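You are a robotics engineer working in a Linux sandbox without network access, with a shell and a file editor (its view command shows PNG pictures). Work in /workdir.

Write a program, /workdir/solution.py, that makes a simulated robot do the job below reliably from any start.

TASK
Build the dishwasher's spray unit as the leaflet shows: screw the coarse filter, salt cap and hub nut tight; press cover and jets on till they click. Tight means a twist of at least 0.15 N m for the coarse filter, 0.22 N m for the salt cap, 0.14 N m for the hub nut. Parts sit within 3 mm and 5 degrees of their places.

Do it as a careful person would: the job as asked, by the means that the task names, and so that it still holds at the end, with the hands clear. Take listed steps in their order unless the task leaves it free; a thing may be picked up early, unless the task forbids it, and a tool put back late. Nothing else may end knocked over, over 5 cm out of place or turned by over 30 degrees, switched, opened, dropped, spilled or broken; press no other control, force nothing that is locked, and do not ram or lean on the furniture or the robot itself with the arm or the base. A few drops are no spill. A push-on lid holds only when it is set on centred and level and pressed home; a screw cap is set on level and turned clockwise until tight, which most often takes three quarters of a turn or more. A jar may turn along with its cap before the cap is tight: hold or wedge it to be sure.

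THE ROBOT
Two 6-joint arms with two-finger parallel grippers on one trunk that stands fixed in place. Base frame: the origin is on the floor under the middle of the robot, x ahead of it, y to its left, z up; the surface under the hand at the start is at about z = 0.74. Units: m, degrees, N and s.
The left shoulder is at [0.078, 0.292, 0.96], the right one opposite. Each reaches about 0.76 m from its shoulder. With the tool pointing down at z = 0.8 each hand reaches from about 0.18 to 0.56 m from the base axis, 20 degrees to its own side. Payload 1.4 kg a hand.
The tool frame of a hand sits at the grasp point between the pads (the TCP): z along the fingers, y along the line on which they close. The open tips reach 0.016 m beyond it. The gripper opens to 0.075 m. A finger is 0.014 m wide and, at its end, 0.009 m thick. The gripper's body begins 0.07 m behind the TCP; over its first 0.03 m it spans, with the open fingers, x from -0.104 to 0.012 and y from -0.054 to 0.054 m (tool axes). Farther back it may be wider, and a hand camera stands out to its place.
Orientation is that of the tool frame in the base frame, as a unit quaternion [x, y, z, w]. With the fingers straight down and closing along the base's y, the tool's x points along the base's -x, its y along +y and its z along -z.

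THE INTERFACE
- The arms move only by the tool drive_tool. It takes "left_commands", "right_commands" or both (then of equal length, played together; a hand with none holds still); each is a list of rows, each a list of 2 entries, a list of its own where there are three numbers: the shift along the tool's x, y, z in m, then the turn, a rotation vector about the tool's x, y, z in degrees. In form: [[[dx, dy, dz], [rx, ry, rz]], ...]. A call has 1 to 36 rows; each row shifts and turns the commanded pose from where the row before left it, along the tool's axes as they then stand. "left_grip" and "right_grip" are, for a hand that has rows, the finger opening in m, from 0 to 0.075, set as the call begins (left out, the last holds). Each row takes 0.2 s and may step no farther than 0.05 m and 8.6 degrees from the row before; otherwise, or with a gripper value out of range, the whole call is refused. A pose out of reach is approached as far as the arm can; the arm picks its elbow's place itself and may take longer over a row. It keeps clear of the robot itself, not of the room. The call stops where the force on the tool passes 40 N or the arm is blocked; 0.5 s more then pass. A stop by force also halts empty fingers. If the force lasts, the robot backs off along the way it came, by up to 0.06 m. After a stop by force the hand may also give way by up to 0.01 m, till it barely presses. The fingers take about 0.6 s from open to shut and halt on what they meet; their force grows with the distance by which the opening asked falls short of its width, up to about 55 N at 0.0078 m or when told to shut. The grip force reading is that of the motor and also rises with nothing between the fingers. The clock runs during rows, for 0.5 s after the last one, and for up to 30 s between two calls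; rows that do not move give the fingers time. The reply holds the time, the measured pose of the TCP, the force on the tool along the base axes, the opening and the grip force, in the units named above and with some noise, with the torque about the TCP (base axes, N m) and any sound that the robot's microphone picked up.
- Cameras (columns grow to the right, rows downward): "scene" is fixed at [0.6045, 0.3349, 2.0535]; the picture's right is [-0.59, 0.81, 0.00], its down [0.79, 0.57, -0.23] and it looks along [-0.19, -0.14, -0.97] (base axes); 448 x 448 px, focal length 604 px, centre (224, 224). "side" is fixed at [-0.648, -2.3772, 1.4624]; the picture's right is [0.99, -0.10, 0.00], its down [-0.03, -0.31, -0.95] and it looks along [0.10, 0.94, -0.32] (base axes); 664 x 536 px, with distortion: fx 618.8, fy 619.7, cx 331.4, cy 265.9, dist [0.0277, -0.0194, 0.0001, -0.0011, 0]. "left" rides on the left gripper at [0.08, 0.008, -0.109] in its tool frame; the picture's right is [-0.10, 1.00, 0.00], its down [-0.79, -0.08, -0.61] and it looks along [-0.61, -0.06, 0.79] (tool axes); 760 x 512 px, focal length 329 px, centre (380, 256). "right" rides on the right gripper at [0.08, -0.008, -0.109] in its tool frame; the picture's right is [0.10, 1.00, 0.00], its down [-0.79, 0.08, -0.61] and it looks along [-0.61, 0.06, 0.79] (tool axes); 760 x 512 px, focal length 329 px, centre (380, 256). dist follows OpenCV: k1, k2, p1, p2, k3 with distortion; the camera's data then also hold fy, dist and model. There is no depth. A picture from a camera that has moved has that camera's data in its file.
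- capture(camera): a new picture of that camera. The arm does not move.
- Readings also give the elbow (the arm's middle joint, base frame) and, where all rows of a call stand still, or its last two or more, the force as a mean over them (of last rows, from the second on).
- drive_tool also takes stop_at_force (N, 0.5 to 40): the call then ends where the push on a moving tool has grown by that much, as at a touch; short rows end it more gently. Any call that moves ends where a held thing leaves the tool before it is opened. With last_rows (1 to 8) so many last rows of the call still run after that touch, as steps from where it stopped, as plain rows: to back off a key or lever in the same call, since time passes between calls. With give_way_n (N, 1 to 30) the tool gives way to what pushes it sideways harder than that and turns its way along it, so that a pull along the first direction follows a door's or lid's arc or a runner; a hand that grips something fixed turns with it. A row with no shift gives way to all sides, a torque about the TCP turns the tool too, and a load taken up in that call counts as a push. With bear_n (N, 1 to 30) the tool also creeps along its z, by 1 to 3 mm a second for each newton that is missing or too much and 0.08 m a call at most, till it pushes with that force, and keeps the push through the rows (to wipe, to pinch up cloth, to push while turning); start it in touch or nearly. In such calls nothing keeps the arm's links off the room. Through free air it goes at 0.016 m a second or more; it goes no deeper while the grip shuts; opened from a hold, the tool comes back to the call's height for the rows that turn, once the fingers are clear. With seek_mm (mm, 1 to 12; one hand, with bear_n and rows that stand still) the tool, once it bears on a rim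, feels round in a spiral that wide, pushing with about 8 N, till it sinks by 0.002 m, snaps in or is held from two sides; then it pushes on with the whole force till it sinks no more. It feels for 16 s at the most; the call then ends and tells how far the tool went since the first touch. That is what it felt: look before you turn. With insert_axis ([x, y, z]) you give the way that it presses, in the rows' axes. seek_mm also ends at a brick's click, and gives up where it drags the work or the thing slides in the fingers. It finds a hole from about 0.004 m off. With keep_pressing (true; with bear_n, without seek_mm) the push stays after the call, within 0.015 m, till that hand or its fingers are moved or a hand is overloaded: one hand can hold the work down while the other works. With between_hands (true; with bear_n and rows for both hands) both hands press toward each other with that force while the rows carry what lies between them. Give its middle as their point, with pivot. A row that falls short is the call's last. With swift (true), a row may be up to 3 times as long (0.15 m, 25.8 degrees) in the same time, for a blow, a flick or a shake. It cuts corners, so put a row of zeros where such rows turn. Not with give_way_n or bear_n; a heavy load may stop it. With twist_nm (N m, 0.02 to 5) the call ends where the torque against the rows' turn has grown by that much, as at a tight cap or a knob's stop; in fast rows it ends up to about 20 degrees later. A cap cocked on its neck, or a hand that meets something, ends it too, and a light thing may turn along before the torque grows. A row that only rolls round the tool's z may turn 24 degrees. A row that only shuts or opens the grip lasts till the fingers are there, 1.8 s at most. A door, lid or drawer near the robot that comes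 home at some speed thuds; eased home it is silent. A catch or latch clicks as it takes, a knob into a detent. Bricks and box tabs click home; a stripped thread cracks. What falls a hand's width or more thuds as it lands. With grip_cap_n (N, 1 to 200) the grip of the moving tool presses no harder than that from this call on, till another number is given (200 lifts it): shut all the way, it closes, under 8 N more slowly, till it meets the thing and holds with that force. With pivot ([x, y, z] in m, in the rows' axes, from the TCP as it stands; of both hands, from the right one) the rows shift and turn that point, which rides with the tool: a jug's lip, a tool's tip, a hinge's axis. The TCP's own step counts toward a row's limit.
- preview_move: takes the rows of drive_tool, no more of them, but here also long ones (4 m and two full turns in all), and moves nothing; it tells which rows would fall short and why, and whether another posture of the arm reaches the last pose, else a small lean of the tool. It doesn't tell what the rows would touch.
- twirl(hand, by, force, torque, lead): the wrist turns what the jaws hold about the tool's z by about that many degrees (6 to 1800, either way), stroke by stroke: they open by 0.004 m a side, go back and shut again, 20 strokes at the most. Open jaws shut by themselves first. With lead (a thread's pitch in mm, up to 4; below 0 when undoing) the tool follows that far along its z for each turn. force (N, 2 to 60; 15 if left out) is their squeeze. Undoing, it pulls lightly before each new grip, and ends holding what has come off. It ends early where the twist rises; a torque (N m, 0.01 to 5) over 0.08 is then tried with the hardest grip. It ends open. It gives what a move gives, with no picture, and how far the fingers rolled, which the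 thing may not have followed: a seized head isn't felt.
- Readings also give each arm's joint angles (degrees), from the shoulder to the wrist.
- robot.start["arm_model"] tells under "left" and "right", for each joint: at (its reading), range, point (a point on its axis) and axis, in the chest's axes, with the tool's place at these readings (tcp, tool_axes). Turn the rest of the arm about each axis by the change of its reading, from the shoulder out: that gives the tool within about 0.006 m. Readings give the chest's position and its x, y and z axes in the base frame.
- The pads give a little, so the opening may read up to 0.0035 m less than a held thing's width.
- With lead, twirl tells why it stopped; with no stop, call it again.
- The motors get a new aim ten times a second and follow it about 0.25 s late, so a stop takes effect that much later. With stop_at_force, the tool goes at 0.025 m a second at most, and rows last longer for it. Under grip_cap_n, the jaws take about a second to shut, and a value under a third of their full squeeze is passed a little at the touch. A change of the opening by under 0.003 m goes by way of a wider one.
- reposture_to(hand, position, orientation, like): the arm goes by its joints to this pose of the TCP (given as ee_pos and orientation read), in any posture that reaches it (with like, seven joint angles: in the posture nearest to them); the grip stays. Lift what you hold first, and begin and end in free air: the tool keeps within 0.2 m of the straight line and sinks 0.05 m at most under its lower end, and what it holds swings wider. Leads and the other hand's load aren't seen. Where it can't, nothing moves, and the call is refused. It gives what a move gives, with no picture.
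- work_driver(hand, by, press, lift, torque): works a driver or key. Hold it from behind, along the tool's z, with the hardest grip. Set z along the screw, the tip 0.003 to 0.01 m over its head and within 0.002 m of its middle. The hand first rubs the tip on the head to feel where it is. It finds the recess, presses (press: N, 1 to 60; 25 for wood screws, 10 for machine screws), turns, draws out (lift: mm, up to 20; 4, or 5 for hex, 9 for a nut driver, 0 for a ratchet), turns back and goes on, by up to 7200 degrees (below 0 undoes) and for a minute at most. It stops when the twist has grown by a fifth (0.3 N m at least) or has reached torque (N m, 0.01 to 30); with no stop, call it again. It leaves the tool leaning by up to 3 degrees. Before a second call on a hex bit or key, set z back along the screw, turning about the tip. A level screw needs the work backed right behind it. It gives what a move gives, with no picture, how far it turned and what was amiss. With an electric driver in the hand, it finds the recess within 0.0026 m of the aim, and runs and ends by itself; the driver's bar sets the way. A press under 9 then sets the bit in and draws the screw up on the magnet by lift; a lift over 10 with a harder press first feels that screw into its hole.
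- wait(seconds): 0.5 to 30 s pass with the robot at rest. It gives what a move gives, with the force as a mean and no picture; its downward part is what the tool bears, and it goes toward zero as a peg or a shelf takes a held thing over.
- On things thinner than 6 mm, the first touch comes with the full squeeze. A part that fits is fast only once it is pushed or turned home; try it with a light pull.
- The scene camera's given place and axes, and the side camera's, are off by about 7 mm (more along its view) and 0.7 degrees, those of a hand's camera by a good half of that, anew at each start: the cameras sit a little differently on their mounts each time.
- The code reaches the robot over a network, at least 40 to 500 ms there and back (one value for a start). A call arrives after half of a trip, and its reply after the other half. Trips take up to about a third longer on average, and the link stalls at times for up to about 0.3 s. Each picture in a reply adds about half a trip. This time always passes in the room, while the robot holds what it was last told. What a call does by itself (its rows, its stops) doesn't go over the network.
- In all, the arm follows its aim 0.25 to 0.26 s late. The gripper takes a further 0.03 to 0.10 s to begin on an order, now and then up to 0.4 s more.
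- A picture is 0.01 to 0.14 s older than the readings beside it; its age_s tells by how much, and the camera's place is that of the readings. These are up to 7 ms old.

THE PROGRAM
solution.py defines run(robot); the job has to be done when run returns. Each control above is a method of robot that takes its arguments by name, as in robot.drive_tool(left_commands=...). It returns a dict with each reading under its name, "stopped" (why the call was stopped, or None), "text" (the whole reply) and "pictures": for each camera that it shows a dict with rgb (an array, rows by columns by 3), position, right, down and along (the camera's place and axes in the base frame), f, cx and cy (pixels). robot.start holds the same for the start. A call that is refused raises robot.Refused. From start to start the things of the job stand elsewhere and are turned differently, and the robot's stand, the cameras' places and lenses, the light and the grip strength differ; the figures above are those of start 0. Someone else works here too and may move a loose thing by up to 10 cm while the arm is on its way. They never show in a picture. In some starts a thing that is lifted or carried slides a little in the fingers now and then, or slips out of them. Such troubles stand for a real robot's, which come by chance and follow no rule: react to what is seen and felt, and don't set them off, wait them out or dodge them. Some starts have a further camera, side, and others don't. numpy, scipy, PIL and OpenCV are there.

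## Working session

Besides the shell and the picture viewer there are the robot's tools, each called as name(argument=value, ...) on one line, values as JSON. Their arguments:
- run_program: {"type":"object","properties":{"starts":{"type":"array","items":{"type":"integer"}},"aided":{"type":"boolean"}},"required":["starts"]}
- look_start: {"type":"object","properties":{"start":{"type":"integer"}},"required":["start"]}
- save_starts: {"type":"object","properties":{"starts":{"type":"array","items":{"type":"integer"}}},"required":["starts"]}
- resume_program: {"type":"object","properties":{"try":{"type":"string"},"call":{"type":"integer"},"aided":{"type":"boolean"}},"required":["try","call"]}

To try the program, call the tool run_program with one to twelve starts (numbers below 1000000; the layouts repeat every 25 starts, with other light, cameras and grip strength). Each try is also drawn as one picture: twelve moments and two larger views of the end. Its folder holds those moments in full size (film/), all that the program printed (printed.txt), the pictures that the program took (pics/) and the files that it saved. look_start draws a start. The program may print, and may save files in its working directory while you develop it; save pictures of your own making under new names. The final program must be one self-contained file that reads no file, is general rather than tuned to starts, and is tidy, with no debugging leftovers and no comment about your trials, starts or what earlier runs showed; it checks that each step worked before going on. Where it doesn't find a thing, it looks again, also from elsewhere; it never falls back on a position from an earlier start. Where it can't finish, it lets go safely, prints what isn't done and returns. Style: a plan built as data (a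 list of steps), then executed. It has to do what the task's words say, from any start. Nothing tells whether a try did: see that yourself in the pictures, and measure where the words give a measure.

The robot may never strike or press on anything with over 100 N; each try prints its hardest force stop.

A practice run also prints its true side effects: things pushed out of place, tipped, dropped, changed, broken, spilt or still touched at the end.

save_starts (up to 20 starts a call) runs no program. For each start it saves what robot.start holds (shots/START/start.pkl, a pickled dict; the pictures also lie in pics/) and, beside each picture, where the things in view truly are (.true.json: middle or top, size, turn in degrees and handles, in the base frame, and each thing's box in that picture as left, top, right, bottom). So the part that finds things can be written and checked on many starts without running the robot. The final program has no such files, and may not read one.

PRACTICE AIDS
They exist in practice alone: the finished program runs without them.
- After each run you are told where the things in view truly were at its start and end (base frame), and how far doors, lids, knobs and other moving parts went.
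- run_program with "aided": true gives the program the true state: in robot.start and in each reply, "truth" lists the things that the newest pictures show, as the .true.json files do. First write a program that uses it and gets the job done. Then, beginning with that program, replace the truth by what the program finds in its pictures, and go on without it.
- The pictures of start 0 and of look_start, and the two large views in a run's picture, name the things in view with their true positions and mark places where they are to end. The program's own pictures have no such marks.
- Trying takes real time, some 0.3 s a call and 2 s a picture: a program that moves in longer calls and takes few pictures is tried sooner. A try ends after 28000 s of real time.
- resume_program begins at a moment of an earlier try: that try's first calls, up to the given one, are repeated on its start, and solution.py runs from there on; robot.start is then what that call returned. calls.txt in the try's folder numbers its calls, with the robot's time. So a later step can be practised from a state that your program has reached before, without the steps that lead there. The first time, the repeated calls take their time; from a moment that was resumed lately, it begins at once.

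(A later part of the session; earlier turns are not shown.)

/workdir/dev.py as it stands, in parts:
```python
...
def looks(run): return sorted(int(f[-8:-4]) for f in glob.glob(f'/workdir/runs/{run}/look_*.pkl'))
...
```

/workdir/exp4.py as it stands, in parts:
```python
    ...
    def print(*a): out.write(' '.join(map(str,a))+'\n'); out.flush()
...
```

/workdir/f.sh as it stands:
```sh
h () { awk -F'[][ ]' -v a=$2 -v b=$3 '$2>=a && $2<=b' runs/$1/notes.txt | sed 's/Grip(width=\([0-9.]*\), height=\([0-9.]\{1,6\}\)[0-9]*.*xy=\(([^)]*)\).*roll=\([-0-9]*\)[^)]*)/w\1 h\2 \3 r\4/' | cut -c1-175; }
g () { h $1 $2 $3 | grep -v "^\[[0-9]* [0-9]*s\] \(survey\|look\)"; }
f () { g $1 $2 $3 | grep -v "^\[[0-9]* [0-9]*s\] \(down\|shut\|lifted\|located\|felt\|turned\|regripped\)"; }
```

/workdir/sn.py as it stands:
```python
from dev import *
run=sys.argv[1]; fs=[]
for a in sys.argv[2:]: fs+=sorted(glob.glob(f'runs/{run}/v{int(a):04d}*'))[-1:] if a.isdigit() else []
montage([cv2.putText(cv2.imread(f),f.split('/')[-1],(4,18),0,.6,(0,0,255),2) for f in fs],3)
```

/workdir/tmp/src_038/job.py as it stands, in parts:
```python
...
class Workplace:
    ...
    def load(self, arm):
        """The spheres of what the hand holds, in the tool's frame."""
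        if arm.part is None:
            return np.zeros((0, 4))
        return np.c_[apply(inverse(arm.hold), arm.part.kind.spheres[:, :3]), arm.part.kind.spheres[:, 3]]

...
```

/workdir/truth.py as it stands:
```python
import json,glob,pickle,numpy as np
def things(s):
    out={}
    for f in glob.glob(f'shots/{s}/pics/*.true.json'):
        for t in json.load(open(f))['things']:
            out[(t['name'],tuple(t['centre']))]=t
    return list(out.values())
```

View /workdir/tmp/a.png

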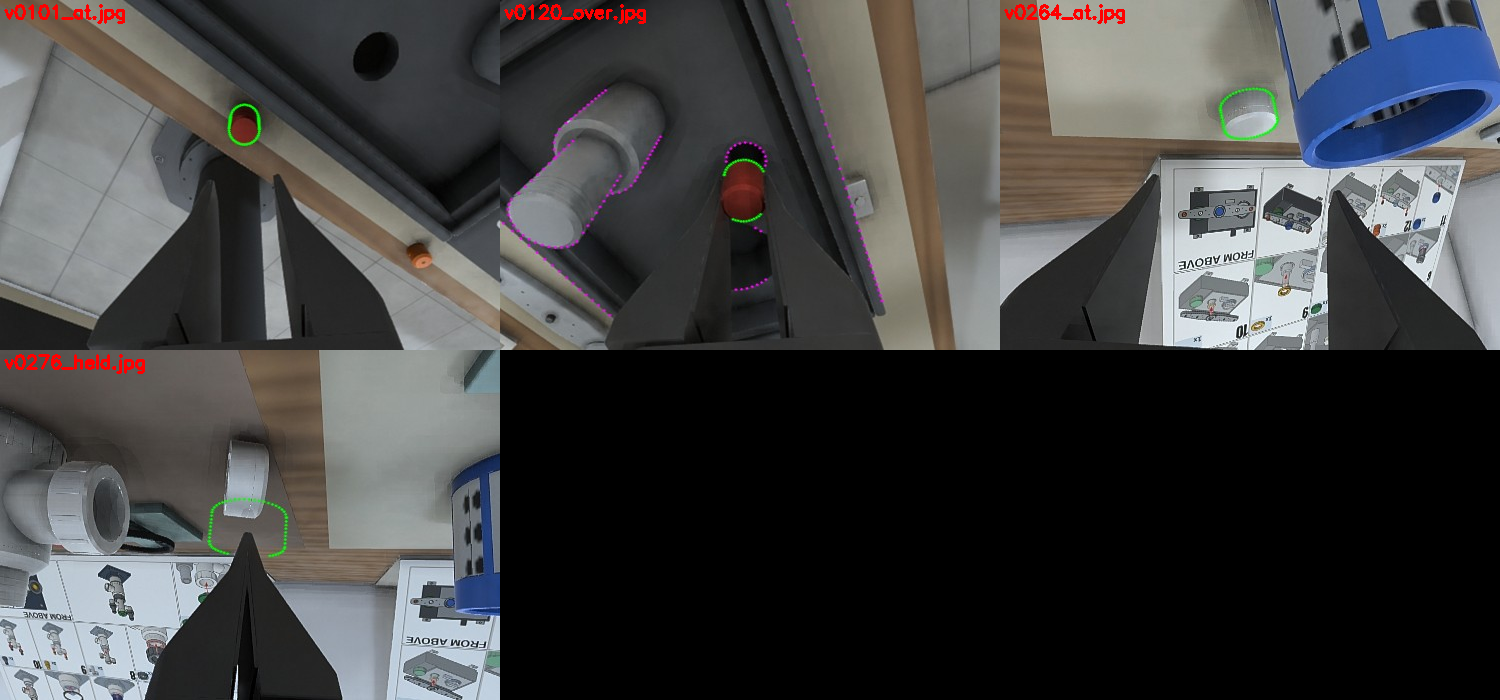

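```bash
cd /workdir; . f.sh; g 038_start135 60 420 | grep -v felt | cut -c1-165 | head -120
```

```text
[62 136s] located pump cover [-0.7 -1.3  0.   0.  -0.  -0. ]
[69 145s] down [ 0.1 -0.1 -0.7  0.2  0.1  0. ]
[70 146s] shut 0.0308 32.3 [ 0.8 -0.  -0.8 -0.1 -0.  -0. ]
[72 149s] lifted 0.0308 [0.01 0.   0.  ] []
[75 159s] in hand 1.00 42 / 1.00 42 [-0.9  0.  -0.3  0.1  0.2  0. ] [-0.8 -0.  -0.6  0.4  0.3 -0. ]
[77 162s] aside ["stopped in row 6 (right hand): the force on the tool changed by as much as was asked; the commanded pose now lies on the row's line, as far along a
[80 166s] ===== pump cover 9.8 left w0.032 h0.004 (0, 0) r0 tilt 0 0 [ -85.2 -199.5    0.     0.     0.   -71.9] [-36.  40.  58.]
[86 179s] located pump cover [ 4.5 -0.   0.  -0.  -0.   0. ]
[96 192s] down [ 0.3 -0.3 -0.6  0.1  0.1 -0.1]
[97 193s] shut 0.0 32.2 [ 0.1 -0.8 -1.1  0.1  0.1 -0.1]
[98 194s] FAILURE press pump cover the fingers did not close on it 
[99 197s] ===== pump cover 7.3 left w0.032 h0.004 (0, 0) r0 tilt 10 0 [ -80.7 -199.5    0.     0.    -0.   -89.9] [-36.  40.  58.]
[102 201s] FAILURE press pump cover it is not where it was 
[103 204s] ===== pump cover 6.2 right w0.032 h0.004 (0, 0) r0 tilt 10 0 [ -72.7 -280.     0.    -0.     0.    72. ] [-36.  40.  58.]
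[108 218s] located pump cover [-1.3  2.5  0.   0.  -0.   0. ]
[117 229s] down [ 0.4  0.2 -0.4 -0.1  0.   0.1]
[118 230s] shut 0.0312 31.8 [ 0.4  0.1 -0.4 -0.1  0.  -0. ]
[119 232s] lifted 0.0312 [0. 0. 0.] []
[122 241s] in hand 1.00 37 / 1.00 37 [ 0.2  0.1 -0.8 -0.  -0.4 -0. ] [ 0.7  0.1 -1.6 -0.2 -0.3  0. ]
[122 241s] base 0.86 184 [-1.5 -0.2  0.4 -0.  -0.1  0. ]
[127 247s] presented [ 0.3  0.2 10.4 -0.2  0.2 -0.3]
[128 250s] lowered 8 ["stopped in row 7 (right hand): the force on the tool changed by as much as was asked; the commanded pose now lies on the row's line, as far al
[129 252s] pressed 15 ["stopped in row 12 (right hand): the force on the tool changed by as much as was asked; the commanded pose now lies on the row's line, as far 
[133 260s] pressed 20 [] [-1.5, -2.6, 0.7]
[134 265s] pressed 25 ["stopped in row 21 (right hand): the force on the tool changed by as much as was asked; the commanded pose now lies on the row's line, as far 
[138 274s] pressed 30 [] [-1.5, -2.1, 1.9]
[142 278s] in hand 1.00 37 / 1.00 37 [ 0.2 -0.1 -0.3 -0.  -0.2 -0. ] [ 0.4 -0.1 -0.7 -0.1 -0.3 -0. ]
[142 278s] base 0.90 185 [-0.6 -0.6  0.4 -0.  -0.  -0. ]
[153 289s] presented [ 0.6  0.5 12.  -0.1  0.  -0. ]
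[154 292s] lowered 8 ["stopped in row 8 (right hand): the force on the tool changed by as much as was asked; the commanded pose now lies on the row's line, as far al
[155 294s] lowered 12 ["stopped in row 11 (right hand): the force on the tool changed by as much as was asked; the commanded pose now lies on the row's line, as far 
[161 316s] pressed 15 ["stopped in row 11 (right hand): the force on the tool changed by as much as was asked; the commanded pose now lies on the row's line, as far 
[165 323s] pressed 20 [] [-1.8, -3.2, 1.3]
[169 332s] pressed 25 [] [-2.2, -4.4, 2.1]
[174 342s] pressed 30 [] [-1.1, -2.1, 1.8]
[178 346s] in hand 1.00 37 / 1.00 36 [ 0.1  0.  -0.2 -0.  -0.1 -0. ] [ 0.3  0.  -0.5 -0.3 -0.  -0. ]
[178 346s] base 0.88 185 [-1.2 -0.   0.4 -0.  -0.   0.1]
[183 352s] presented [-0.1  0.3 11.2 -0.2  0.3  0.2]
[184 355s] lowered 8 ["stopped in row 9 (right hand): the force on the tool changed by as much as was asked; the commanded pose now lies on the row's line, as far al
[185 357s] lowered 12 ["stopped in row 9 (right hand): the force on the tool changed by as much as was asked; the commanded pose now lies on the row's line, as far a
[194 380s] in hand 1.00 37 / 1.00 37 [ 0.1  0.  -0.2 -0.  -0.1 -0. ] [ 0.2  0.  -0.3 -0.1 -0.1 -0. ]
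[194 380s] base 0.86 185 [-0.4  0.1  0.7  0.  -0.1  0. ]
[197 384s] presented [ 0.1  0.1 10.4 -0.2  0.2 -0.2]
[198 386s] lowered 8 ["stopped in row 8 (right hand): the force on the tool changed by as much as was asked; the commanded pose now lies on the row's line, as far al
[199 389s] pressed 15 ["stopped in row 12 (right hand): the force on the tool changed by as much as was asked; the commanded pose now lies on the row's line, as far 
[203 397s] pressed 20 [] [-1.3, -3.3, 0.0]
[207 405s] pressed 25 [] [-1.1, -4.0, 2.5]
[212 416s] pressed 30 [] [-0.4, -1.4, 3.0]
[212 416s] FAILURE press pump cover it does not go home 
[216 429s] in hand 1.00 37 / 1.00 37 [-0.1 -0.   0.3  0.   0.4  0. ] [-0.1 -0.   0.4  0.1  0.8  0. ]
[218 432s] aside ["stopped in row 5 (right hand): the force on the tool changed by as much as was asked; the commanded pose now lies on the row's line, as far along 
[264 556s] ===== pump cover 6.1 right w0.032 h0.004 (0, 0) r0 tilt 10 0 [  95.9 -219.4    0.    -0.    -0.    30. ] [-36.  40.  58.]
[267 561s] located pump cover [ 0.2 -0.7 -0.  -0.   0.  -0. ]
[280 576s] down [-0.8  0.5 -0.5 -0.   0.2 -0.2]
[281 577s] shut 0.0308 32.0 [-0.5  1.1  0.4 -0.   0.2 -0.2]
[282 579s] lifted 0.0307 [0. 0. 0.] []
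[287 590s] in hand 1.00 37 / 1.00 37 [-0.1 -0.  -0.2 -0.1 -0.3  0. ] [-0.1  0.  -0.3 -0.3 -0.8 -0. ]
[287 590s] base 0.88 192 [ 0.1 -0.2 -0.   0.1 -0.  -0.1]
[298 601s] presented [ 0.1 -0.5 10.3 -0.1  0.  -0.1]
[299 603s] lowered 8 ["stopped in row 8 (right hand): the force on the tool changed by as much as was asked; the commanded pose now lies on the row's line, as far al
[300 606s] pressed 15 ["stopped in row 13 (right hand): the force on the tool changed by as much as was asked; the commanded pose now lies on the row's line, as far 
[303 613s] pressed 20 [] [-0.4, -0.7, 2.9]
[307 622s] pressed 25 [] [-2.5, -4.6, 1.2]
[311 631s] pressed 30 [] [-2.0, -4.8, 2.5]
[316 637s] in hand 1.00 37 / 1.00 37 [ 0.1 -0.  -0.1 -0.  -0.2 -0. ] [ 0.  -0.  -0.2 -0.1 -0.4 -0. ]
[316 637s] base 0.90 191 [-0.6 -0.   0.5  0.  -0.1  0. ]
[324 645s] presented [ 0.2  0.3 10.8  0.1 -0.   0.1]
[325 647s] lowered 8 ["stopped in row 9 (right hand): the force on the tool changed by as much as was asked; the commanded pose now lies on the row's line, as far al
[327 652s] pressed 15 [] [-1.7, -3.0, 1.1]
[328 655s] pressed 20 ["stopped in row 15 (right hand): the force on the tool changed by as much as was asked; the commanded pose now lies on the row's line, as far 
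[331 663s] pressed 25 [] [-2.0, -4.8, 2.9]
[336 673s] pressed 30 [] [-0.4, 0.2, 2.8]
[340 677s] in hand 1.00 37 / 1.00 37 [ 0.   0.  -0.1 -0.  -0.2 -0. ] [ 0.   0.  -0.2 -0.1 -0.4 -0. ]
[340 677s] base 0.87 188 [-0.1 -0.3 -0.1 -0.   0.  -0. ]
[351 688s] presented [ 0.2 -0.6  9.7 -0.1  0.  -0. ]
[352 690s] lowered 8 ["stopped in row 7 (right hand): the force on the tool changed by as much as was asked; the commanded pose now lies on the row's line, as far al
[353 693s] pressed 15 ["stopped in row 12 (right hand): the force on the tool changed by as much as was asked; the commanded pose now lies on the row's line, as far 
[356 700s] pressed 20 [] [-1.5, -3.4, 3.0]
[361 709s] pressed 25 [] [-0.9, -2.3, 1.1]
[365 719s] pressed 30 [] [-0.8, -3.3, 1.9]
[369 723s] in hand 1.00 37 / 1.00 37 [ 0. -0. -0. -0. -0.  0.] [ 0.   0.  -0.  -0.1 -0.1 -0. ]
[369 723s] base 0.88 185 [-0.3 -0.3  0.2  0.  -0.  -0. ]
[380 734s] presented [-0.6  1.4 11.1  0.1  0.1  0. ]
[381 736s] lowered 8 ["stopped in row 8 (right hand): the force on the tool changed by as much as was asked; the commanded pose now lies on the row's line, as far al
[382 739s] pressed 15 ["stopped in row 12 (right hand): the force on the tool changed by as much as was asked; the commanded pose now lies on the row's line, as far 
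[386 746s] pressed 20 [] [-2.0, -2.3, -0.1]
[390 755s] pressed 25 [] [-0.1, 2.0, 2.8]
[395 765s] pressed 30 [] [-1.8, -3.6, 1.7]
[395 765s] FAILURE press pump cover it does not go home 
[400 781s] in hand 1.00 37 / 1.00 37 [-0.   0.   0.1  0.   0.2  0. ] [0.  0.  0.1 0.  0.4 0. ]
[402 784s] aside ["stopped in row 6 (right hand): the force on the tool changed by as much as was asked; the commanded pose now lies on the row's line, as far along 
[406 791s] ===== pump cover 6.1 right w0.032 h0.004 (0, 0) r0 tilt 10 0 [  37.4 -359.1    0.     0.     0.     6.2] [-36.  40.  58.]
[409 794s] located pump cover [-0.3  0.2 -0.   0.   0.   0. ]
[416 803s] down [-0.4  0.4  0.  -0.1  0.3  0.1]
[417 804s] shut 0.0308 30.8 [-0.3  0.7  0.3  0.   0.2  0.1]
[418 806s] lifted 0.0308 [0. 0. 0.] []
```

```bash
cd /workdir; sed -i 's/^h () { awk \(.*\) runs\/$1\/notes.txt | sed /h () { awk \1 runs\/$1\/notes.txt | sed '"'"'s\/"stopped in row \\([0-9]*\\) ([a-z]* hand): the force on the tool changed[^"]*"\/F\\1\/'"'"' | sed /' f.sh; . f.sh; g 038_start135 120 160 | grep "lowered\|felt\|pressed"; g 038_start135 418 620 | grep -v felt | cut -c1-150 | tail -42;  sed -n '128,140p' runs/038_start135/calls.txt | cut -c1-420; python3 sn.py 038_start135 122 142 287
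```

```text
[128 250s] lowered 8 [F7] [-0.6 -1.1  5.9 -0.3 -0.  -0.4] [-2.5, -4.8, 0.1]
[129 252s] pressed 15 [F12] [-0.1, 0.6, 0.4]
[133 260s] pressed 20 [] [-1.5, -2.6, 0.7]
[134 265s] pressed 25 [F21] [0.1, -0.3, 0.0]
[138 274s] pressed 30 [] [-1.5, -2.1, 1.9]
[154 292s] lowered 8 [F8] [ 0.2 -0.5  6.  -0.1  0.  -0. ] [-1.9, -2.2, 1.1]
[155 294s] lowered 12 [F11] [-0.8 -0.8  6.5  0.  -0.1 -0.3] [1.3, 3.5, 0.9]
[156 296s] felt 0.001 [ 0.5 -0.   5.  -0.2  0.  -0. ] [-0.8, -0.7, 2.7]
[157 300s] felt 0.0015 [-0.3  1.3  5.5  0.4 -0.2  0. ] [1.0, 1.0, 2.6]
[158 304s] felt 0.002 [-0.5  1.4  5.7  0.3 -0.   0. ] [0.7, -0.7, 0.0]
[159 309s] felt 0.003 [ 0.8  0.8  5.4  0.1 -0.2  0.3] [1.3, 2.6, -0.3]
[160 313s] felt None [ 1.5 -0.3  4.9 -0.2 -0.1 -0.4] [0.8, -0.2, 0.6]
[475 905s] pressed 30 [] [-1.1, -3.3, 2.7]
[480 911s] in hand 1.00 36 / 1.00 36 [ 0.  -0.  -0.1 -0.  -0.1  0. ] [ 0.1 -0.  -0.2 -0.2 -0.2 -0. ]
[480 911s] base 0.89 193 [-0.2 -0.3  0.1 -0.  -0.1  0. ]
[484 916s] presented [ 0.   0.1 11.   0.   0.3  0.1]
[485 918s] lowered 8 [F8] [ 0.7  1.4  8.3 -0.  -0.4 -0.2] [0.9, 0.6, 0.6]
[486 921s] lowered 12 [F11] [ 0.4 -1.1  6.2 -0.2 -0.4 -0.1] [-1.2, -3.4, 0.0]
[489 926s] lowered 12 [] [ 1.9  1.8  3.8  0.3 -0.8  0.2] [1.3, 0.9, 2.0]
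[490 929s] pressed 15 [F12] [0.4, 0.4, 1.3]
[493 935s] pressed 20 [] [-1.7, -2.6, 2.7]
[498 944s] pressed 25 [] [-2.1, -3.6, 1.4]
[503 955s] pressed 30 [] [-1.2, -2.8, 0.1]
[507 959s] in hand 1.00 36 / 1.00 36 [-0.   0.  -0.2 -0.  -0.2  0. ] [-0.   0.  -0.2 -0.2 -0.6  0. ]
[507 959s] base 0.87 191 [-0.7 -0.  -0.  -0.  -0.   0. ]
[516 969s] presented [ 0.1 -0.1 10.6  0.3  0.1  0.1]
[517 971s] lowered 8 [F10] [ 1.2 -1.3  8.2 -0.4 -0.6 -0.1] [-1.0, -2.8, -0.1]
[518 974s] lowered 12 [F9] [ 1.9 -2.   6.  -0.3 -0.6 -0. ] [-1.1, -2.3, -0.2]
[519 977s] pressed 15 [F12] [-1.1, -3.2, -0.5]
[523 984s] pressed 20 [] [-2.1, -3.0, 1.0]
[528 994s] pressed 25 [] [-1.3, -3.1, -0.3]
[532 1003s] pressed 30 [] [-2.3, -4.0, 2.1]
[532 1003s] FAILURE press pump cover it does not go home 
[538 1020s] in hand 1.00 36 / 1.00 36 [-0.1 -0.  -0.1  0.  -0.3 -0. ] [-0.3 -0.   0.1  0.1 -1.  -0. ]
[540 1024s] aside [F6] [-1.3  0.9  0.8  0.3  0.2 -0.3]
[544 1030s] ===== pump cover 6.1 right w0.032 h0.004 (0, 0) r0 tilt 10 0 [  35.7 -359.1    0.     0.     0.    29.7] [-36.  40.  58.]
[548 1035s] located pump cover [-0.4  0.5 -0.   0.   0.   0. ]
[554 1043s] down [ 0.4 -0.  -0.1 -0.1 -0.   0.2]
[555 1044s] shut 0.0307 31.6 [ 0.2  0.3 -0.9 -0.4  0.  -0.2]
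[556 1046s] lifted 0.0307 [0. 0. 0.] []
[560 1058s] in hand 1.00 41 / 1.00 41 [ 1.9 -0.2  2.2 -0.   0.5  0. ] [ 0.3 -0.1  4.7 -0.1 -0.6 -0. ]
[560 1058s] base 0.89 193 [-0.3  0.2 -0.   0.  -0.   0. ]
[570 1067s] presented [-0.1 -0.2 10.9  0.2  0.   0.1]
[571 1069s] lowered 8 [F6] [ 1.1 -0.2 11.2  0.1 -0.4  0.1] [-0.3, 0.2, 0.9]
[580 1092s] in hand 1.00 41 / 1.00 41 [-0.6  0.1  1.   0.   0.3  0. ] [-1.3  0.1  2.2  0.1  0.2 -0. ]
[580 1092s] base 0.86 188 [-0.4  0.3  0.5  0.1 -0.   0. ]
[591 1102s] presented [ 0.1 -0.6 11.1 -0.2  0.1 -0.1]
[592 1104s] lowered 8 [F7] [-1.8 -1.7 10.2 -0.6  0.2 -0.1] [0.6, 1.5, -0.8]
[601 1127s] in hand 1.00 41 / 1.00 41 [-0.3  0.1  0.7  0.   0.4  0. ] [-0.7  0.1  1.3 -0.1  0.5  0. ]
[601 1127s] base 0.90 198 [-0.6  0.1  0.   0.  -0.1  0. ]
[612 1138s] presented [ 0.6  0.2 11.1 -0.1  0.1 -0.1]
[613 1140s] lowered 8 [F6] [-0.7 -0.5  9.1 -0.2  0.  -0.2] [-1.6, -2.3, -0.2]
[615 1144s] lowered 12 [] [ 1.3  0.9  4.7  0.5 -0.3 -0.2] [0.0, 2.2, 0.3]
[616 1147s] pressed 15 ['heard: snap', F12] [0.8, 0.5, -0.1]
128 249.5 s drive_tool
129 252.5 s drive_tool
130 256.6 s drive_tool
131 258.1 s drive_tool
132 259.2 s drive_tool
133 260.0 s drive_tool
134 264.8 s drive_tool
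135 270.4 s drive_tool
136 272.0 s drive_tool
137 273.1 s drive_tool
138 274.1 s drive_tool
139 276.0 s drive_tool
140 277.4 s drive_tool
```

View /workdir/tmp/a.png

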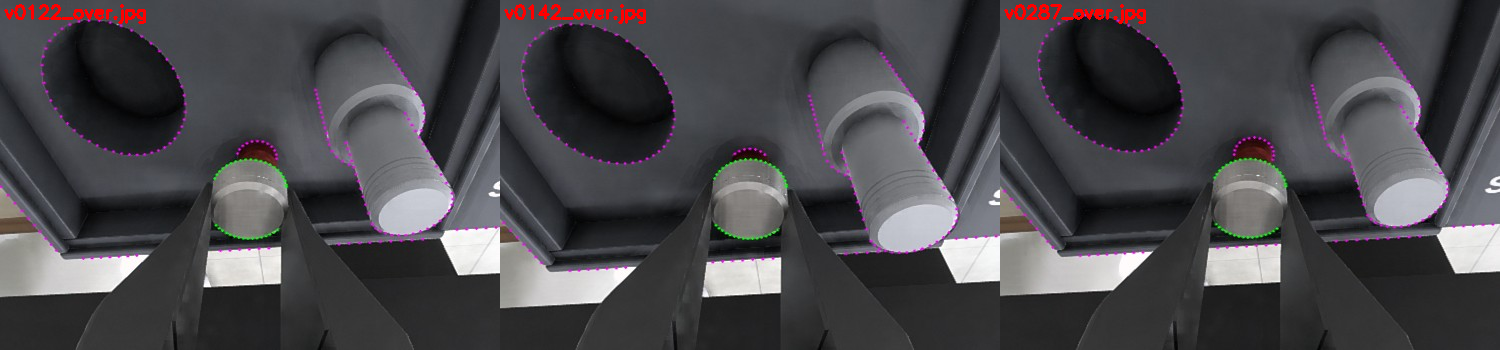

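```bash
cd /workdir; ls runs/038_start135/film; . f.sh; g 038_start135 616 1100 | grep -v "felt\|down\|shut\|lifted\|located\|turned\|in hand" | cut -c1-170 | head -75
```

```text
00_0s.png
01_53s.png
02_166s.png
03_270s.png
04_427s.png
05_824s.png
06_1015s.png
07_1385s.png
08_1724s.png
09_2127s.png
10_2905s.png
11_3120s.png
[616 1147s] pressed 15 ['heard: snap', F12] [0.8, 0.5, -0.1]
[621 1152s] base 0.92 249 [ 1.5 -1.   0.3  0.  -0.1 -0.2]
[621 1152s] mounted 0.98 65 [ 0.3  0.   1.   0.1 -0.   0. ]
[621 1152s] ===== mesh plate 10.4 left w0.012 h0.005 (0.01, -0.036) r0 tilt 10 0 [ 29.1 249.8   0.   -0.   -0.  160.9] [ 0. 50. 78.]
[647 1211s] base 1.00 13 [-0.3 -0.6  0.1  0.1 -0.  -0. ]
[651 1218s] presented [ 0.1  0.3 25.4 -0.1 -0.   0. ]
[653 1222s] lowered 8 [F10] [ 0.5 -0.5  0.7  0.1  0.2 -0.1] [0.0, 0.0, -0.6]
[658 1227s] base 0.79 107 [ 0.2  0.1 -0.4  0.1 -0.2  0.2]
[658 1227s] mounted 0.85 67 [-0.   0.8 -0.6 -0.2  1.6 -0.4]
[658 1227s] ===== fine filter 15.2 left w0.056 h0.057 (0, 0) r0 tilt 7 0 [133.    1.2   0.    0.   -0.   72. ] [[-112.   38.    9.]
[675 1273s] rake True [-112.   38.   69.] [ 0.4  0.4 -0.3 -0.  -0.2 -0.4] [-0.4, -0.1, 1.1]
[679 1279s] rake True [-112.   38.   24.] [-0.2  0.1  0.1  0.1  0.1  0.1] [-0.8, 0.5, 0.0]
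[680 1280s] approach True [ 0.9 -1.3  6.7 -0.2 -0.2 -0. ] [0.4, 0.3, 1.1]
[681 1282s] approach False [ 1.6 -1.1  6.5 -0.2 -0.3  0.1] [0.4, 0.4, 6.7]
[686 1287s] rake True [-112.   38.    9.] [ 0.1 -0.2  2.8 -0.2 -0.1  0.1] [0.4, 6.0, 29.2]
[692 1292s] rake True [-111.   38.    9.] [-0.7 -0.2  2.5 -0.4  0.3  0.1] [-1.9, 9.0, 34.2]
[694 1297s] approach False [  2.  -23.4   1.7  -6.4  -0.2  -0.6] [-3.0, -4.3, 22.4]
[695 1300s] approach False [  8.5 -14.8   0.9  -3.1  -1.7   0.5] [-3.1, -9.2, 16.4]
[696 1301s] approach False [  7.5 -12.8   0.5  -2.6  -1.6   0.8] [-2.6, -8.6, 17.2]
[697 1302s] approach False [  7.5 -12.8   0.5  -2.6  -1.6   0.8] [-2.9, -10.2, 18.5]
[697 1302s] rake False [-111.   66.    9.] [  7.5 -12.8   0.5  -2.6  -1.6   0.8] [-2.9, -10.2, 18.5]
[697 1302s] FAILURE make room on the bench the cup is held up 
[705 1320s] aside [F6] [-0.5 -1.  -0.4 -0.1  0.3 -0.4]
[709 1326s] ===== fine filter 14.9 left w0.056 h0.057 (0, 0) r0 tilt 7 0 [-51.3 279.    0.    0.    0.   17.6] [[-112.   38.    9.]
[725 1367s] rake True [-112.   38.   69.] [-0.1  0.2 -1.2 -0.  -0.1 -0.1] [-1.2, 1.7, -0.4]
[726 1371s] rake True [-112.   38.   24.] [-0.4 -0.8  0.2 -0.1 -0.2  0.1] [0.6, 0.1, 0.6]
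[727 1372s] approach True [-1.3  0.4  6.7  0.1  0.1  0. ] [-0.3, -1.0, 0.1]
[728 1374s] approach False [-0.2  0.8  6.4 -0.4  0.3 -0.1] [-2.5, 1.6, 5.5]
[733 1379s] rake True [-112.   38.    9.] [-1.9  0.6  3.1 -0.1  0.6 -0.1] [-1.6, 8.4, 30.0]
[736 1382s] STOP stopped in row 2 (left hand): the force on the tool passed its limit at 42 N (the readings are from after the stop); the commanded pose is now the measur
[736 1382s] rake False [-111.   38.    9.] [-5.9  1.1  7.9 -0.2  1.7 -0.1] [0.2, 0.5, 0.7]
[736 1382s] FAILURE make room on the bench the cup is held up 
[742 1397s] aside ['stops so far: 1, the hardest at 42 N', F6] [-0.3 -0.8 -0.5 -0.  -0.1 -0.1]
[746 1404s] ===== fine filter 14.9 left w0.056 h0.057 (0, 0) r0 tilt 7 0 [-51.1 279.2   0.    0.    0.   -6.1] [[-112.   38.    9.]
[760 1445s] rake True [-112.   38.   69.] [-0.4  0.3 -0.   0.  -0.1  0.4] [0.3, 0.5, -0.5]
[763 1450s] rake True [-112.   38.   24.] [ 0.8  0.4 -0.3  0.1 -0.1  0.1] [0.9, -1.3, -0.6]
[764 1452s] approach True [0.5 0.2 7.  0.  0.2 0. ] [-0.4, -0.8, 0.3]
[765 1453s] approach False [ 0.9 -0.3  6.2 -0.3 -0.1  0. ] [0.1, 0.7, 6.9]
[770 1458s] rake True [-112.   38.    9.] [-0.6  0.4  3.1 -0.2  0.6  0. ] [-1.7, 7.9, 29.0]
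[776 1463s] rake True [-111.   38.    9.] [-2.   0.8  2.6  0.2  1.  -0. ] [-2.0, 10.0, 38.1]
[778 1468s] approach False [  2.3 -23.1   0.7  -6.3  -0.3  -0.7] [-3.9, -3.0, 25.1]
[779 1471s] approach False [  5.9 -18.5   1.3  -4.5  -1.2  -0.2] [-4.3, -8.3, 18.4]
[780 1473s] approach False [  9.9 -10.3   0.6  -2.1  -1.8   2.1] [-3.7, -10.8, 17.7]
[781 1474s] approach False [ 9.  -9.6  0.1 -2.1 -1.7  2.1] [-2.9, -11.3, 18.3]
[782 1476s] approach False [ 9.  -9.6  0.1 -2.1 -1.7  2.1] [-2.7, -11.1, 17.5]
[782 1476s] rake False [-111.   66.    9.] [ 9.  -9.6  0.1 -2.1 -1.7  2.1] [-2.7, -11.1, 17.5]
[782 1476s] FAILURE make room on the bench the cup is held up 
[791 1495s] aside ['stops so far: 1, the hardest at 42 N', F7] [-0.4 -1.1 -0.5 -0.1  0.  -0. ]
[812 1544s] ===== fine filter 6.0 left w0.056 h0.057 (0, 0) r0 tilt 7 0 [-55.1 279.6   0.   -0.    0.  -30. ] [[-112.  106.    9.]
[826 1591s] rake True [-112.  106.   69.] [-0.   0.6  0.5 -0.2 -0.1 -0. ] [-0.3, -1.0, 1.4]
[827 1594s] rake True [-112.  106.   24.] [-0.4 -0.3  0.1  0.2  0.1  0.2] [0.1, 0.5, 0.8]
[828 1596s] approach True [-0.9  0.1  7.9  0.   0.4 -0.3] [0.3, 0.1, 0.2]
[829 1597s] approach False [ 0.2 -0.1  7.2 -0.   0.2 -0.1] [-1.5, 2.2, 9.7]
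[834 1603s] STOP stopped in row 2 (left hand): the force on the tool passed its limit at 42 N (the readings are from after the stop); the commanded pose is now the measur
[834 1603s] rake False [-112.  106.    9.] [-5.   0.4  8.3 -0.6  1.6 -0.2] [-1.1, 0.2, 2.6]
[834 1603s] FAILURE make room on the bench the cup is held up 
[840 1617s] aside ['stops so far: 2, the hardest at 42 N', F5] [-1.2  0.3  0.2  0.   0.1  0. ]
[844 1624s] ===== fine filter 6.2 left w0.056 h0.057 (0, 0) r0 tilt 7 0 [-52.  280.3   0.    0.    0.  -54. ] [[-112.  106.    9.]
[858 1667s] rake True [-112.  106.   69.] [ 0.6  0.2 -0.4 -0.1 -0.2  0.3] [-0.6, 1.2, -0.6]
[863 1674s] rake True [-112.  106.   24.] [ 0.   0.4 -0.1  0.  -0.2 -0.1] [1.3, -0.1, -0.6]
[864 1676s] approach True [-1.  -0.4  8.   0.1  0.3  0. ] [1.1, -0.1, 0.8]
[865 1677s] approach False [-0.  -0.4  7.3 -0.4  0.2 -0. ] [-0.1, 2.3, 10.0]
[870 1682s] STOP stopped in row 2 (left hand): the force on the tool passed its limit at 44 N (the readings are from after the stop); the commanded pose is now the measur
[870 1682s] rake False [-112.  106.    9.] [-3.8  0.4  8.4 -0.3  1.4 -0.1] [1.4, 0.5, 1.1]
[870 1682s] FAILURE make room on the bench the cup is held up 
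[877 1698s] aside ['stops so far: 3, the hardest at 44 N', F6] [-2.3  0.1  0.2 -0.1  0.4 -0.3]
[881 1704s] ===== fine filter 7.9 left w0.056 h0.057 (0, 0) r0 tilt 7 0 [-53.1 280.1   0.    0.    0.  -78.3] [[-112.  109.    9.]
[899 1755s] rake True [-112.  109.   69.] [ 0.2 -0.9 -0.6 -0.1 -0.1  0.2] [0.3, 0.0, 1.2]
[902 1760s] rake True [-112.  109.   24.] [-0.6  0.2 -0.6  0.1  0.1 -0.2] [-0.2, 0.3, -2.2]
[903 1761s] approach True [ 0.6 -0.4  6.8 -0.3 -0.1  0.1] [0.5, -0.1, 0.3]
[904 1763s] approach False [ 1.2 -0.6  6.3 -0.2 -0.3  0.1] [0.1, 1.3, 9.7]
[909 1768s] rake True [-112.  109.    9.] [-2.3  0.6  3.   0.   0.6  0. ] [-2.2, 9.3, 36.1]
[910 1769s] STOP stopped in row 2 (left hand): the force on the tool passed its limit at 45 N (the readings are from after the stop); the commanded pose is now the measur
[910 1769s] approach True [-0.5 -0.7  7.2 -0.4  0.5 -0.1] [-0.4, 0.1, 1.6]
[911 1770s] approach False [ 0.5 -1.   6.8 -0.5  0.2 -0.1] [-0.6, 2.4, 13.1]
```

View /workdir/runs/038_start135/film.png

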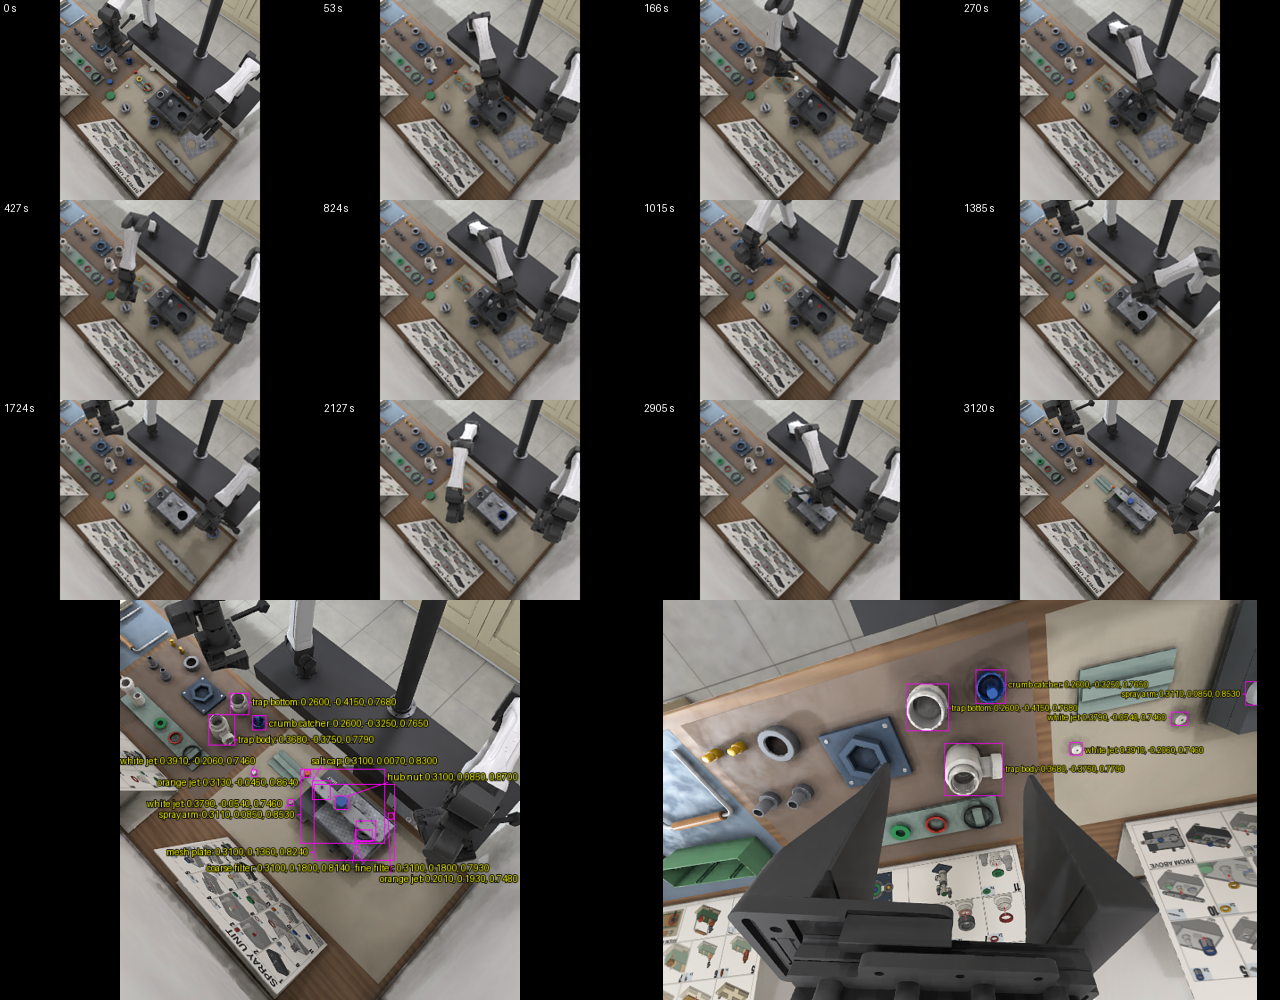

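```bash
cd /workdir; . f.sh; for r in 131 129 125 145; do echo "## $r"; grep -A2 "===== fine" runs/038_start$r/notes.txt | grep -v "s\] " | tr -d '\n ' | cut -c1-600; echo; g 038_start$r 0 2000 | awk '/===== fine/{p=1} /===== coarse/{p=0} p' | grep "=====\|rake False\|approach\|FAIL\|STOP\|in hand" | cut -c1-150 | head -36; done; python3 - <<'E'
from dev import *
for run in '038_start135','038_start131','038_start129':
    last=None
    for c in looks(run):
        d=pickle.load(open(f'runs/{run}/look_{c:04d}.pkl','rb'))
        j=[np.round(p[:2,3]*1000).tolist() for p in d['poses'][11:] if p is not None and p[0,3]<-.08 and -.13<p[1,3]<.2]
        if j!=last: print(run,c,j); last=j
E
```

```text
## 131
[-111.56.9.][-111.191.9.]--[-111.56.9.][-111.191.9.]

[139 253s] ===== fine filter 13.3 left w0.056 h0.057 (0, 0) r0 tilt 0 0 [139.4 -19.6   0.    0.    0.   78. ] [[-111.   56.    9.]
[157 299s] in hand 0.95 86 / 0.96 88 [-1.1  0.   0.9 -0.  -0.1 -0. ] [-1.4 -0.   1.9 -0.1 -0.1  0. ]
[162 310s] approach True [ 0.9 -1.8  2.4 -0.1 -0.1  0.1] [-0.5, 1.7, 0.3]
[175 324s] approach False [ 4.6 -8.8  0.9 -2.5 -0.6 -0.1] [-0.9, -4.1, 4.9]
[176 324s] approach False [ 4.6 -8.8  0.9 -2.5 -0.6 -0.1] [-0.7, -5.0, 5.9]
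[177 326s] approach False [ 4.6 -8.8  0.9 -2.5 -0.6 -0.1] [-0.4, -3.9, 5.8]
[177 326s] rake False [-111.   83.    9.] [ 4.6 -8.8  0.9 -2.5 -0.6 -0.1] [-0.4, -3.9, 5.8]
[177 326s] FAILURE make room on the bench the cup is held up 
[182 338s] in hand 0.96 88 / 0.96 89 [-0.4  0.   1.1 -0.1 -0.   0. ] [-0.6  0.1  1.4 -0.2 -0.1 -0. ]
[188 348s] ===== fine filter 12.9 left w0.056 h0.057 (0, 0) r0 tilt 0 0 [-31.5 299.3   0.    0.    0.   18. ] [[-111.   56.    9.]
[198 378s] STOP stopped in row 11 (left hand): the held thing left the tool; the commanded pose is now the measured one
[198 378s] FAILURE make room on the bench the left hand was stopped on its way: stopped in row 11 (left hand): the held thing left the tool; the comma
[395 856s] FAILURE lay fine filter it is nowhere to be seen 
[582 1321s] FAILURE lay fine filter it is nowhere to be seen 
[678 1553s] FAILURE lay fine filter it is nowhere to be seen 
## 129
--[-111.50.9.][-111.200.9.]--[-112.51.9.][-112.201.9.]--[-112.51.9.][-112.201.9.]--[-111.169.9.][-98.176.9.]--[-111.169.9.][-98.176.9.]--[-111.-14.9.][-111.-119.9.]--

[162 320s] ===== fine filter 8.2 right w0.056 h0.057 (0, 0) r0 tilt 7 0 [ 224.8 -111.4    0.    -0.    -0.   144. ] [ -91. -160.    0.]
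[177 375s] in hand 0.94 90 / 0.95 91 [ 1.5  0.1  0.8  0.1  0.2 -0. ] [ 1.5  0.1  1.   0.1  0.2 -0. ]
[182 383s] ===== fine filter 3.0 left w0.056 h0.057 (0, 0) r0 tilt 0 0 [ -90.2 -160.1    0.     0.     0.   -11.7] [[-111.   50.    9.]
[202 422s] in hand 0.96 89 / 0.95 88 [-1.3  0.2  0.5 -0.3 -0.2  0. ] [-1.4  0.3  0.7 -0.4 -0.2  0. ]
[215 443s] approach False [ 3.1 -1.5  1.2 -0.9 -0.5  0.2] [-0.2, -1.5, 1.1]
[222 452s] approach False [-0.1 -1.8  0.5 -0.8  0.1 -0.1] [1.5, -2.2, 4.6]
[228 458s] rake False [-111.  150.    9.] [ 0.3  4.   1.6  1.1 -0.1 -0. ] [1.8, -1.6, 7.9]
[228 458s] FAILURE make room on the bench the cup is held up 
[233 470s] in hand 0.93 86 / 0.94 87 [-3.   0.3  0.1 -0.4 -2.8 -0. ] [-3.3  0.5  0.3 -0.6 -2.9 -0. ]
[239 481s] ===== fine filter 2.6 left w0.056 h0.057 (0, 0) r0 tilt 0 0 [-12.8 261.1   0.    0.    0.    0. ] [[-112.   51.    9.]
[256 519s] in hand 0.92 86 / 0.92 86 [-0.3 -0.   0.2 -0.1 -0.3 -0. ] [-0.4 -0.   0.3 -0.1 -0.3 -0. ]
[262 532s] approach True [ 1.8 -0.8  3.  -0.1 -0.   0.2] [-0.4, 0.0, 2.0]
[275 546s] approach False [ 3.3 -4.   1.6 -1.  -0.3  0.4] [-1.2, -4.4, 4.5]
[276 547s] approach False [ 3.1 -4.   1.3 -0.9 -0.3  0.4] [-0.9, -2.6, 8.1]
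[277 548s] approach False [ 3.  -4.   1.3 -0.9 -0.3  0.4] [-0.9, -3.2, 7.7]
[277 548s] rake False [-112.   76.    9.] [ 3.  -4.   1.3 -0.9 -0.3  0.4] [-0.9, -3.2, 7.7]
[277 548s] FAILURE make room on the bench the cup is held up 
[284 562s] in hand 0.95 89 / 0.96 90 [-0.1  0.1  0.1 -0.2 -0.1 -0. ] [-0.2  0.1  0.1 -0.2 -0.1  0. ]
[290 573s] ===== fine filter 2.6 left w0.056 h0.057 (0, 0) r0 tilt 0 0 [ -8.3 259.4   0.    0.    0.   23.9] [[-112.   51.    9.]
[302 609s] in hand 0.93 86 / 0.93 86 [-0.2  0.1  0.4 -0.2 -0.3 -0. ] [-0.3  0.1  0.4 -0.2 -0.3 -0. ]
[322 637s] approach False [-1.9  9.4 -9.4  2.6  0.4  0.7] [-2.0, -1.6, 4.0]
[323 638s] approach False [-2.3  9.6 -6.3  2.5  0.4  0.3] [-1.4, -0.3, -1.3]
[324 640s] approach False [-2.5  5.3 -2.2  1.5  0.3 -0.1] [-2.4, 1.9, -0.8]
[325 641s] approach False [-1.3  2.1  0.9  0.2  0.3 -0. ] [0.9, -1.8, -2.0]
[332 650s] approach False [ 8.1 -5.1  1.4 -1.4 -2.4  0.1] [-0.5, -1.3, 1.3]
[333 651s] approach False [ 7.2 -4.5  1.6 -1.3 -1.4  0.2] [0.3, -0.6, 2.6]
[334 653s] approach False [ 5.9 -5.   1.5 -1.1 -1.2  0.2] [2.7, -0.6, 5.6]
[335 654s] approach False [ 5.8 -4.8  1.5 -1.1 -1.2  0.1] [2.7, -0.9, 6.3]
[335 654s] rake False [-112.  101.    9.] [ 5.8 -4.8  1.5 -1.1 -1.2  0.1] [2.7, -0.9, 6.3]
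[335 654s] FAILURE make room on the bench the cup is held up 
[340 666s] in hand 0.94 87 / 0.93 86 [-2.  -0.   0.1 -0.1 -1.9  0. ] [-2.1  0.   0.2 -0.1 -1.9  0. ]
[356 699s] ===== fine filter 2.4 left w0.056 h0.057 (0, 0) r0 tilt 0 0 [-12.  261.6   0.    0.    0.  -24. ] [[-111.  167.    9.]
[370 737s] in hand 0.94 84 / 0.94 85 [-0.6  0.1  0.  -0.3 -0.2 -0. ] [-0.7  0.2  0.1 -0.4 -0.2  0. ]
[391 766s] rake False [-73. 219.   9.] [-2.9  1.5 -0.8  0.1  0.3 -0. ] [-1.9, 0.1, -0.7]
[391 766s] FAILURE make room on the bench the cup is held up 
[395 773s] in hand 0.93 85 / 0.95 86 [-0.1  0.2  0.1 -0.2 -0.  -0. ] [-0.2  0.3  0.2 -0.3 -0.1 -0. ]
## 125
[-112.39.9.][-112.204.9.]--

[187 322s] ===== fine filter 5.9 left w0.056 h0.057 (0, 0) r0 tilt 14 0 [202.1 -61.6   0.   -0.   -0.  -18. ] [[-109.   40.    9.]
[207 372s] in hand 0.95 96 / 0.95 95 [-1.2 -0.1 -0.6 -0.1 -0.5 -0. ] [-1.1 -0.1 -0.7 -0.1 -0.5 -0. ]
[237 422s] in hand 0.94 94 / 0.94 94 [ 0.   0.  -0.1  0.1 -0.  -0. ] [ 0.   0.  -0.1  0.1 -0.  -0. ]
[242 430s] ===== fine filter 3.7 left w0.056 h0.057 (0, 0) r0 tilt 0 0 [-11.3 301.1   0.    0.    0.   23.9] [ 0. 95. 23.]
[256 453s] in hand 0.92 85 / 0.91 84 [-0.6 -0.2 -0.6  0.1 -0.1  0. ] [-0.5 -0.2 -0.7  0.1 -0.1 -0. ]
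## 145
[107.-33.9.][120.-26.9.]--

[165 368s] ===== fine filter 8.1 left w0.056 h0.057 (0, 0) r0 tilt 29 0 [170.1 -69.3   0.    0.   -0.  -30. ] [[106. -33.   9.]
[187 416s] in hand 0.93 90 / 0.94 90 [-1.9 -0.3 -0.8  0.1 -0.4  0. ] [-1.8 -0.3 -0.9  0.1 -0.4  0. ]
[200 444s] in hand 0.92 88 / 0.92 88 [ 0.2  0.1 -0.6  0.  -0.1  0. ] [ 0.2  0.1 -0.7 -0.  -0.1  0. ]
[205 452s] ===== fine filter 4.7 left w0.056 h0.057 (0, 0) r0 tilt 0 0 [ 96.4 321.6   0.    0.    0.  -30. ] [ 0. 95. 23.]
[227 488s] in hand 0.96 88 / 0.93 86 [ 0.2  0.2 -1.2 -0.5  0.2 -0. ] [ 0.4  0.3 -1.5 -0.6  0.1 -0. ]
038_start135 2 []
038_start135 29 [[-127.0, 39.0], [-86.0, -127.0]]
038_start135 108 [[-127.0, 39.0], [-84.0, -130.0]]
038_start135 226 []
038_start135 229 [[-86.0, -128.0]]
038_start135 233 [[-83.0, -128.0]]
038_start135 240 [[-85.0, -129.0], [-126.0, 38.0]]
038_start135 250 [[-85.0, -129.0], [-126.0, 39.0]]
038_start135 253 [[-85.0, -129.0], [-127.0, 38.0]]
038_start135 267 [[-85.0, -128.0], [-127.0, 38.0]]
038_start135 798 []
038_start135 808 [[-109.0, 108.0]]
038_start135 815 [[-109.0, 109.0], [-85.0, -128.0]]
038_start135 1028 []
038_start135 1037 [[-108.0, 108.0]]
038_start135 1045 [[-109.0, 110.0], [-85.0, -128.0]]
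038_start135 1544 [[-109.0, 110.0]]
038_start135 1575 []
038_start131 2 []
038_start131 37 [[-101.0, 56.0]]
038_start131 232 [[-117.0, 86.0]]
038_start131 235 [[-116.0, 87.0]]
038_start131 261 [[-116.0, 85.0]]
038_start131 314 [[-116.0, 84.0]]
038_start131 331 [[-117.0, 86.0]]
038_start131 358 [[-116.0, 86.0]]
038_start131 398 []
038_start131 409 [[-117.0, 84.0]]
038_start131 426 [[-117.0, 86.0]]
038_start131 455 [[-116.0, 86.0]]
038_start131 489 [[-117.0, 87.0]]
038_start131 503 [[-116.0, 84.0]]
038_start131 521 [[-117.0, 86.0]]
038_start131 524 [[-116.0, 86.0]]
038_start131 582 [[-117.0, 86.0]]
038_start131 596 [[-116.0, 84.0]]
038_start131 616 [[-118.0, 86.0]]
038_start131 620 [[-116.0, 87.0]]
038_start131 645 [[-116.0, 86.0]]
038_start131 678 [[-117.0, 86.0]]
038_start129 2 []
038_start129 31 [[-97.0, 54.0], [-106.0, -16.0]]
038_start129 349 []
038_start129 360 [[-118.0, 154.0], [-104.0, -13.0]]
038_start129 436 [[-104.0, -13.0]]
038_start129 480 []
```

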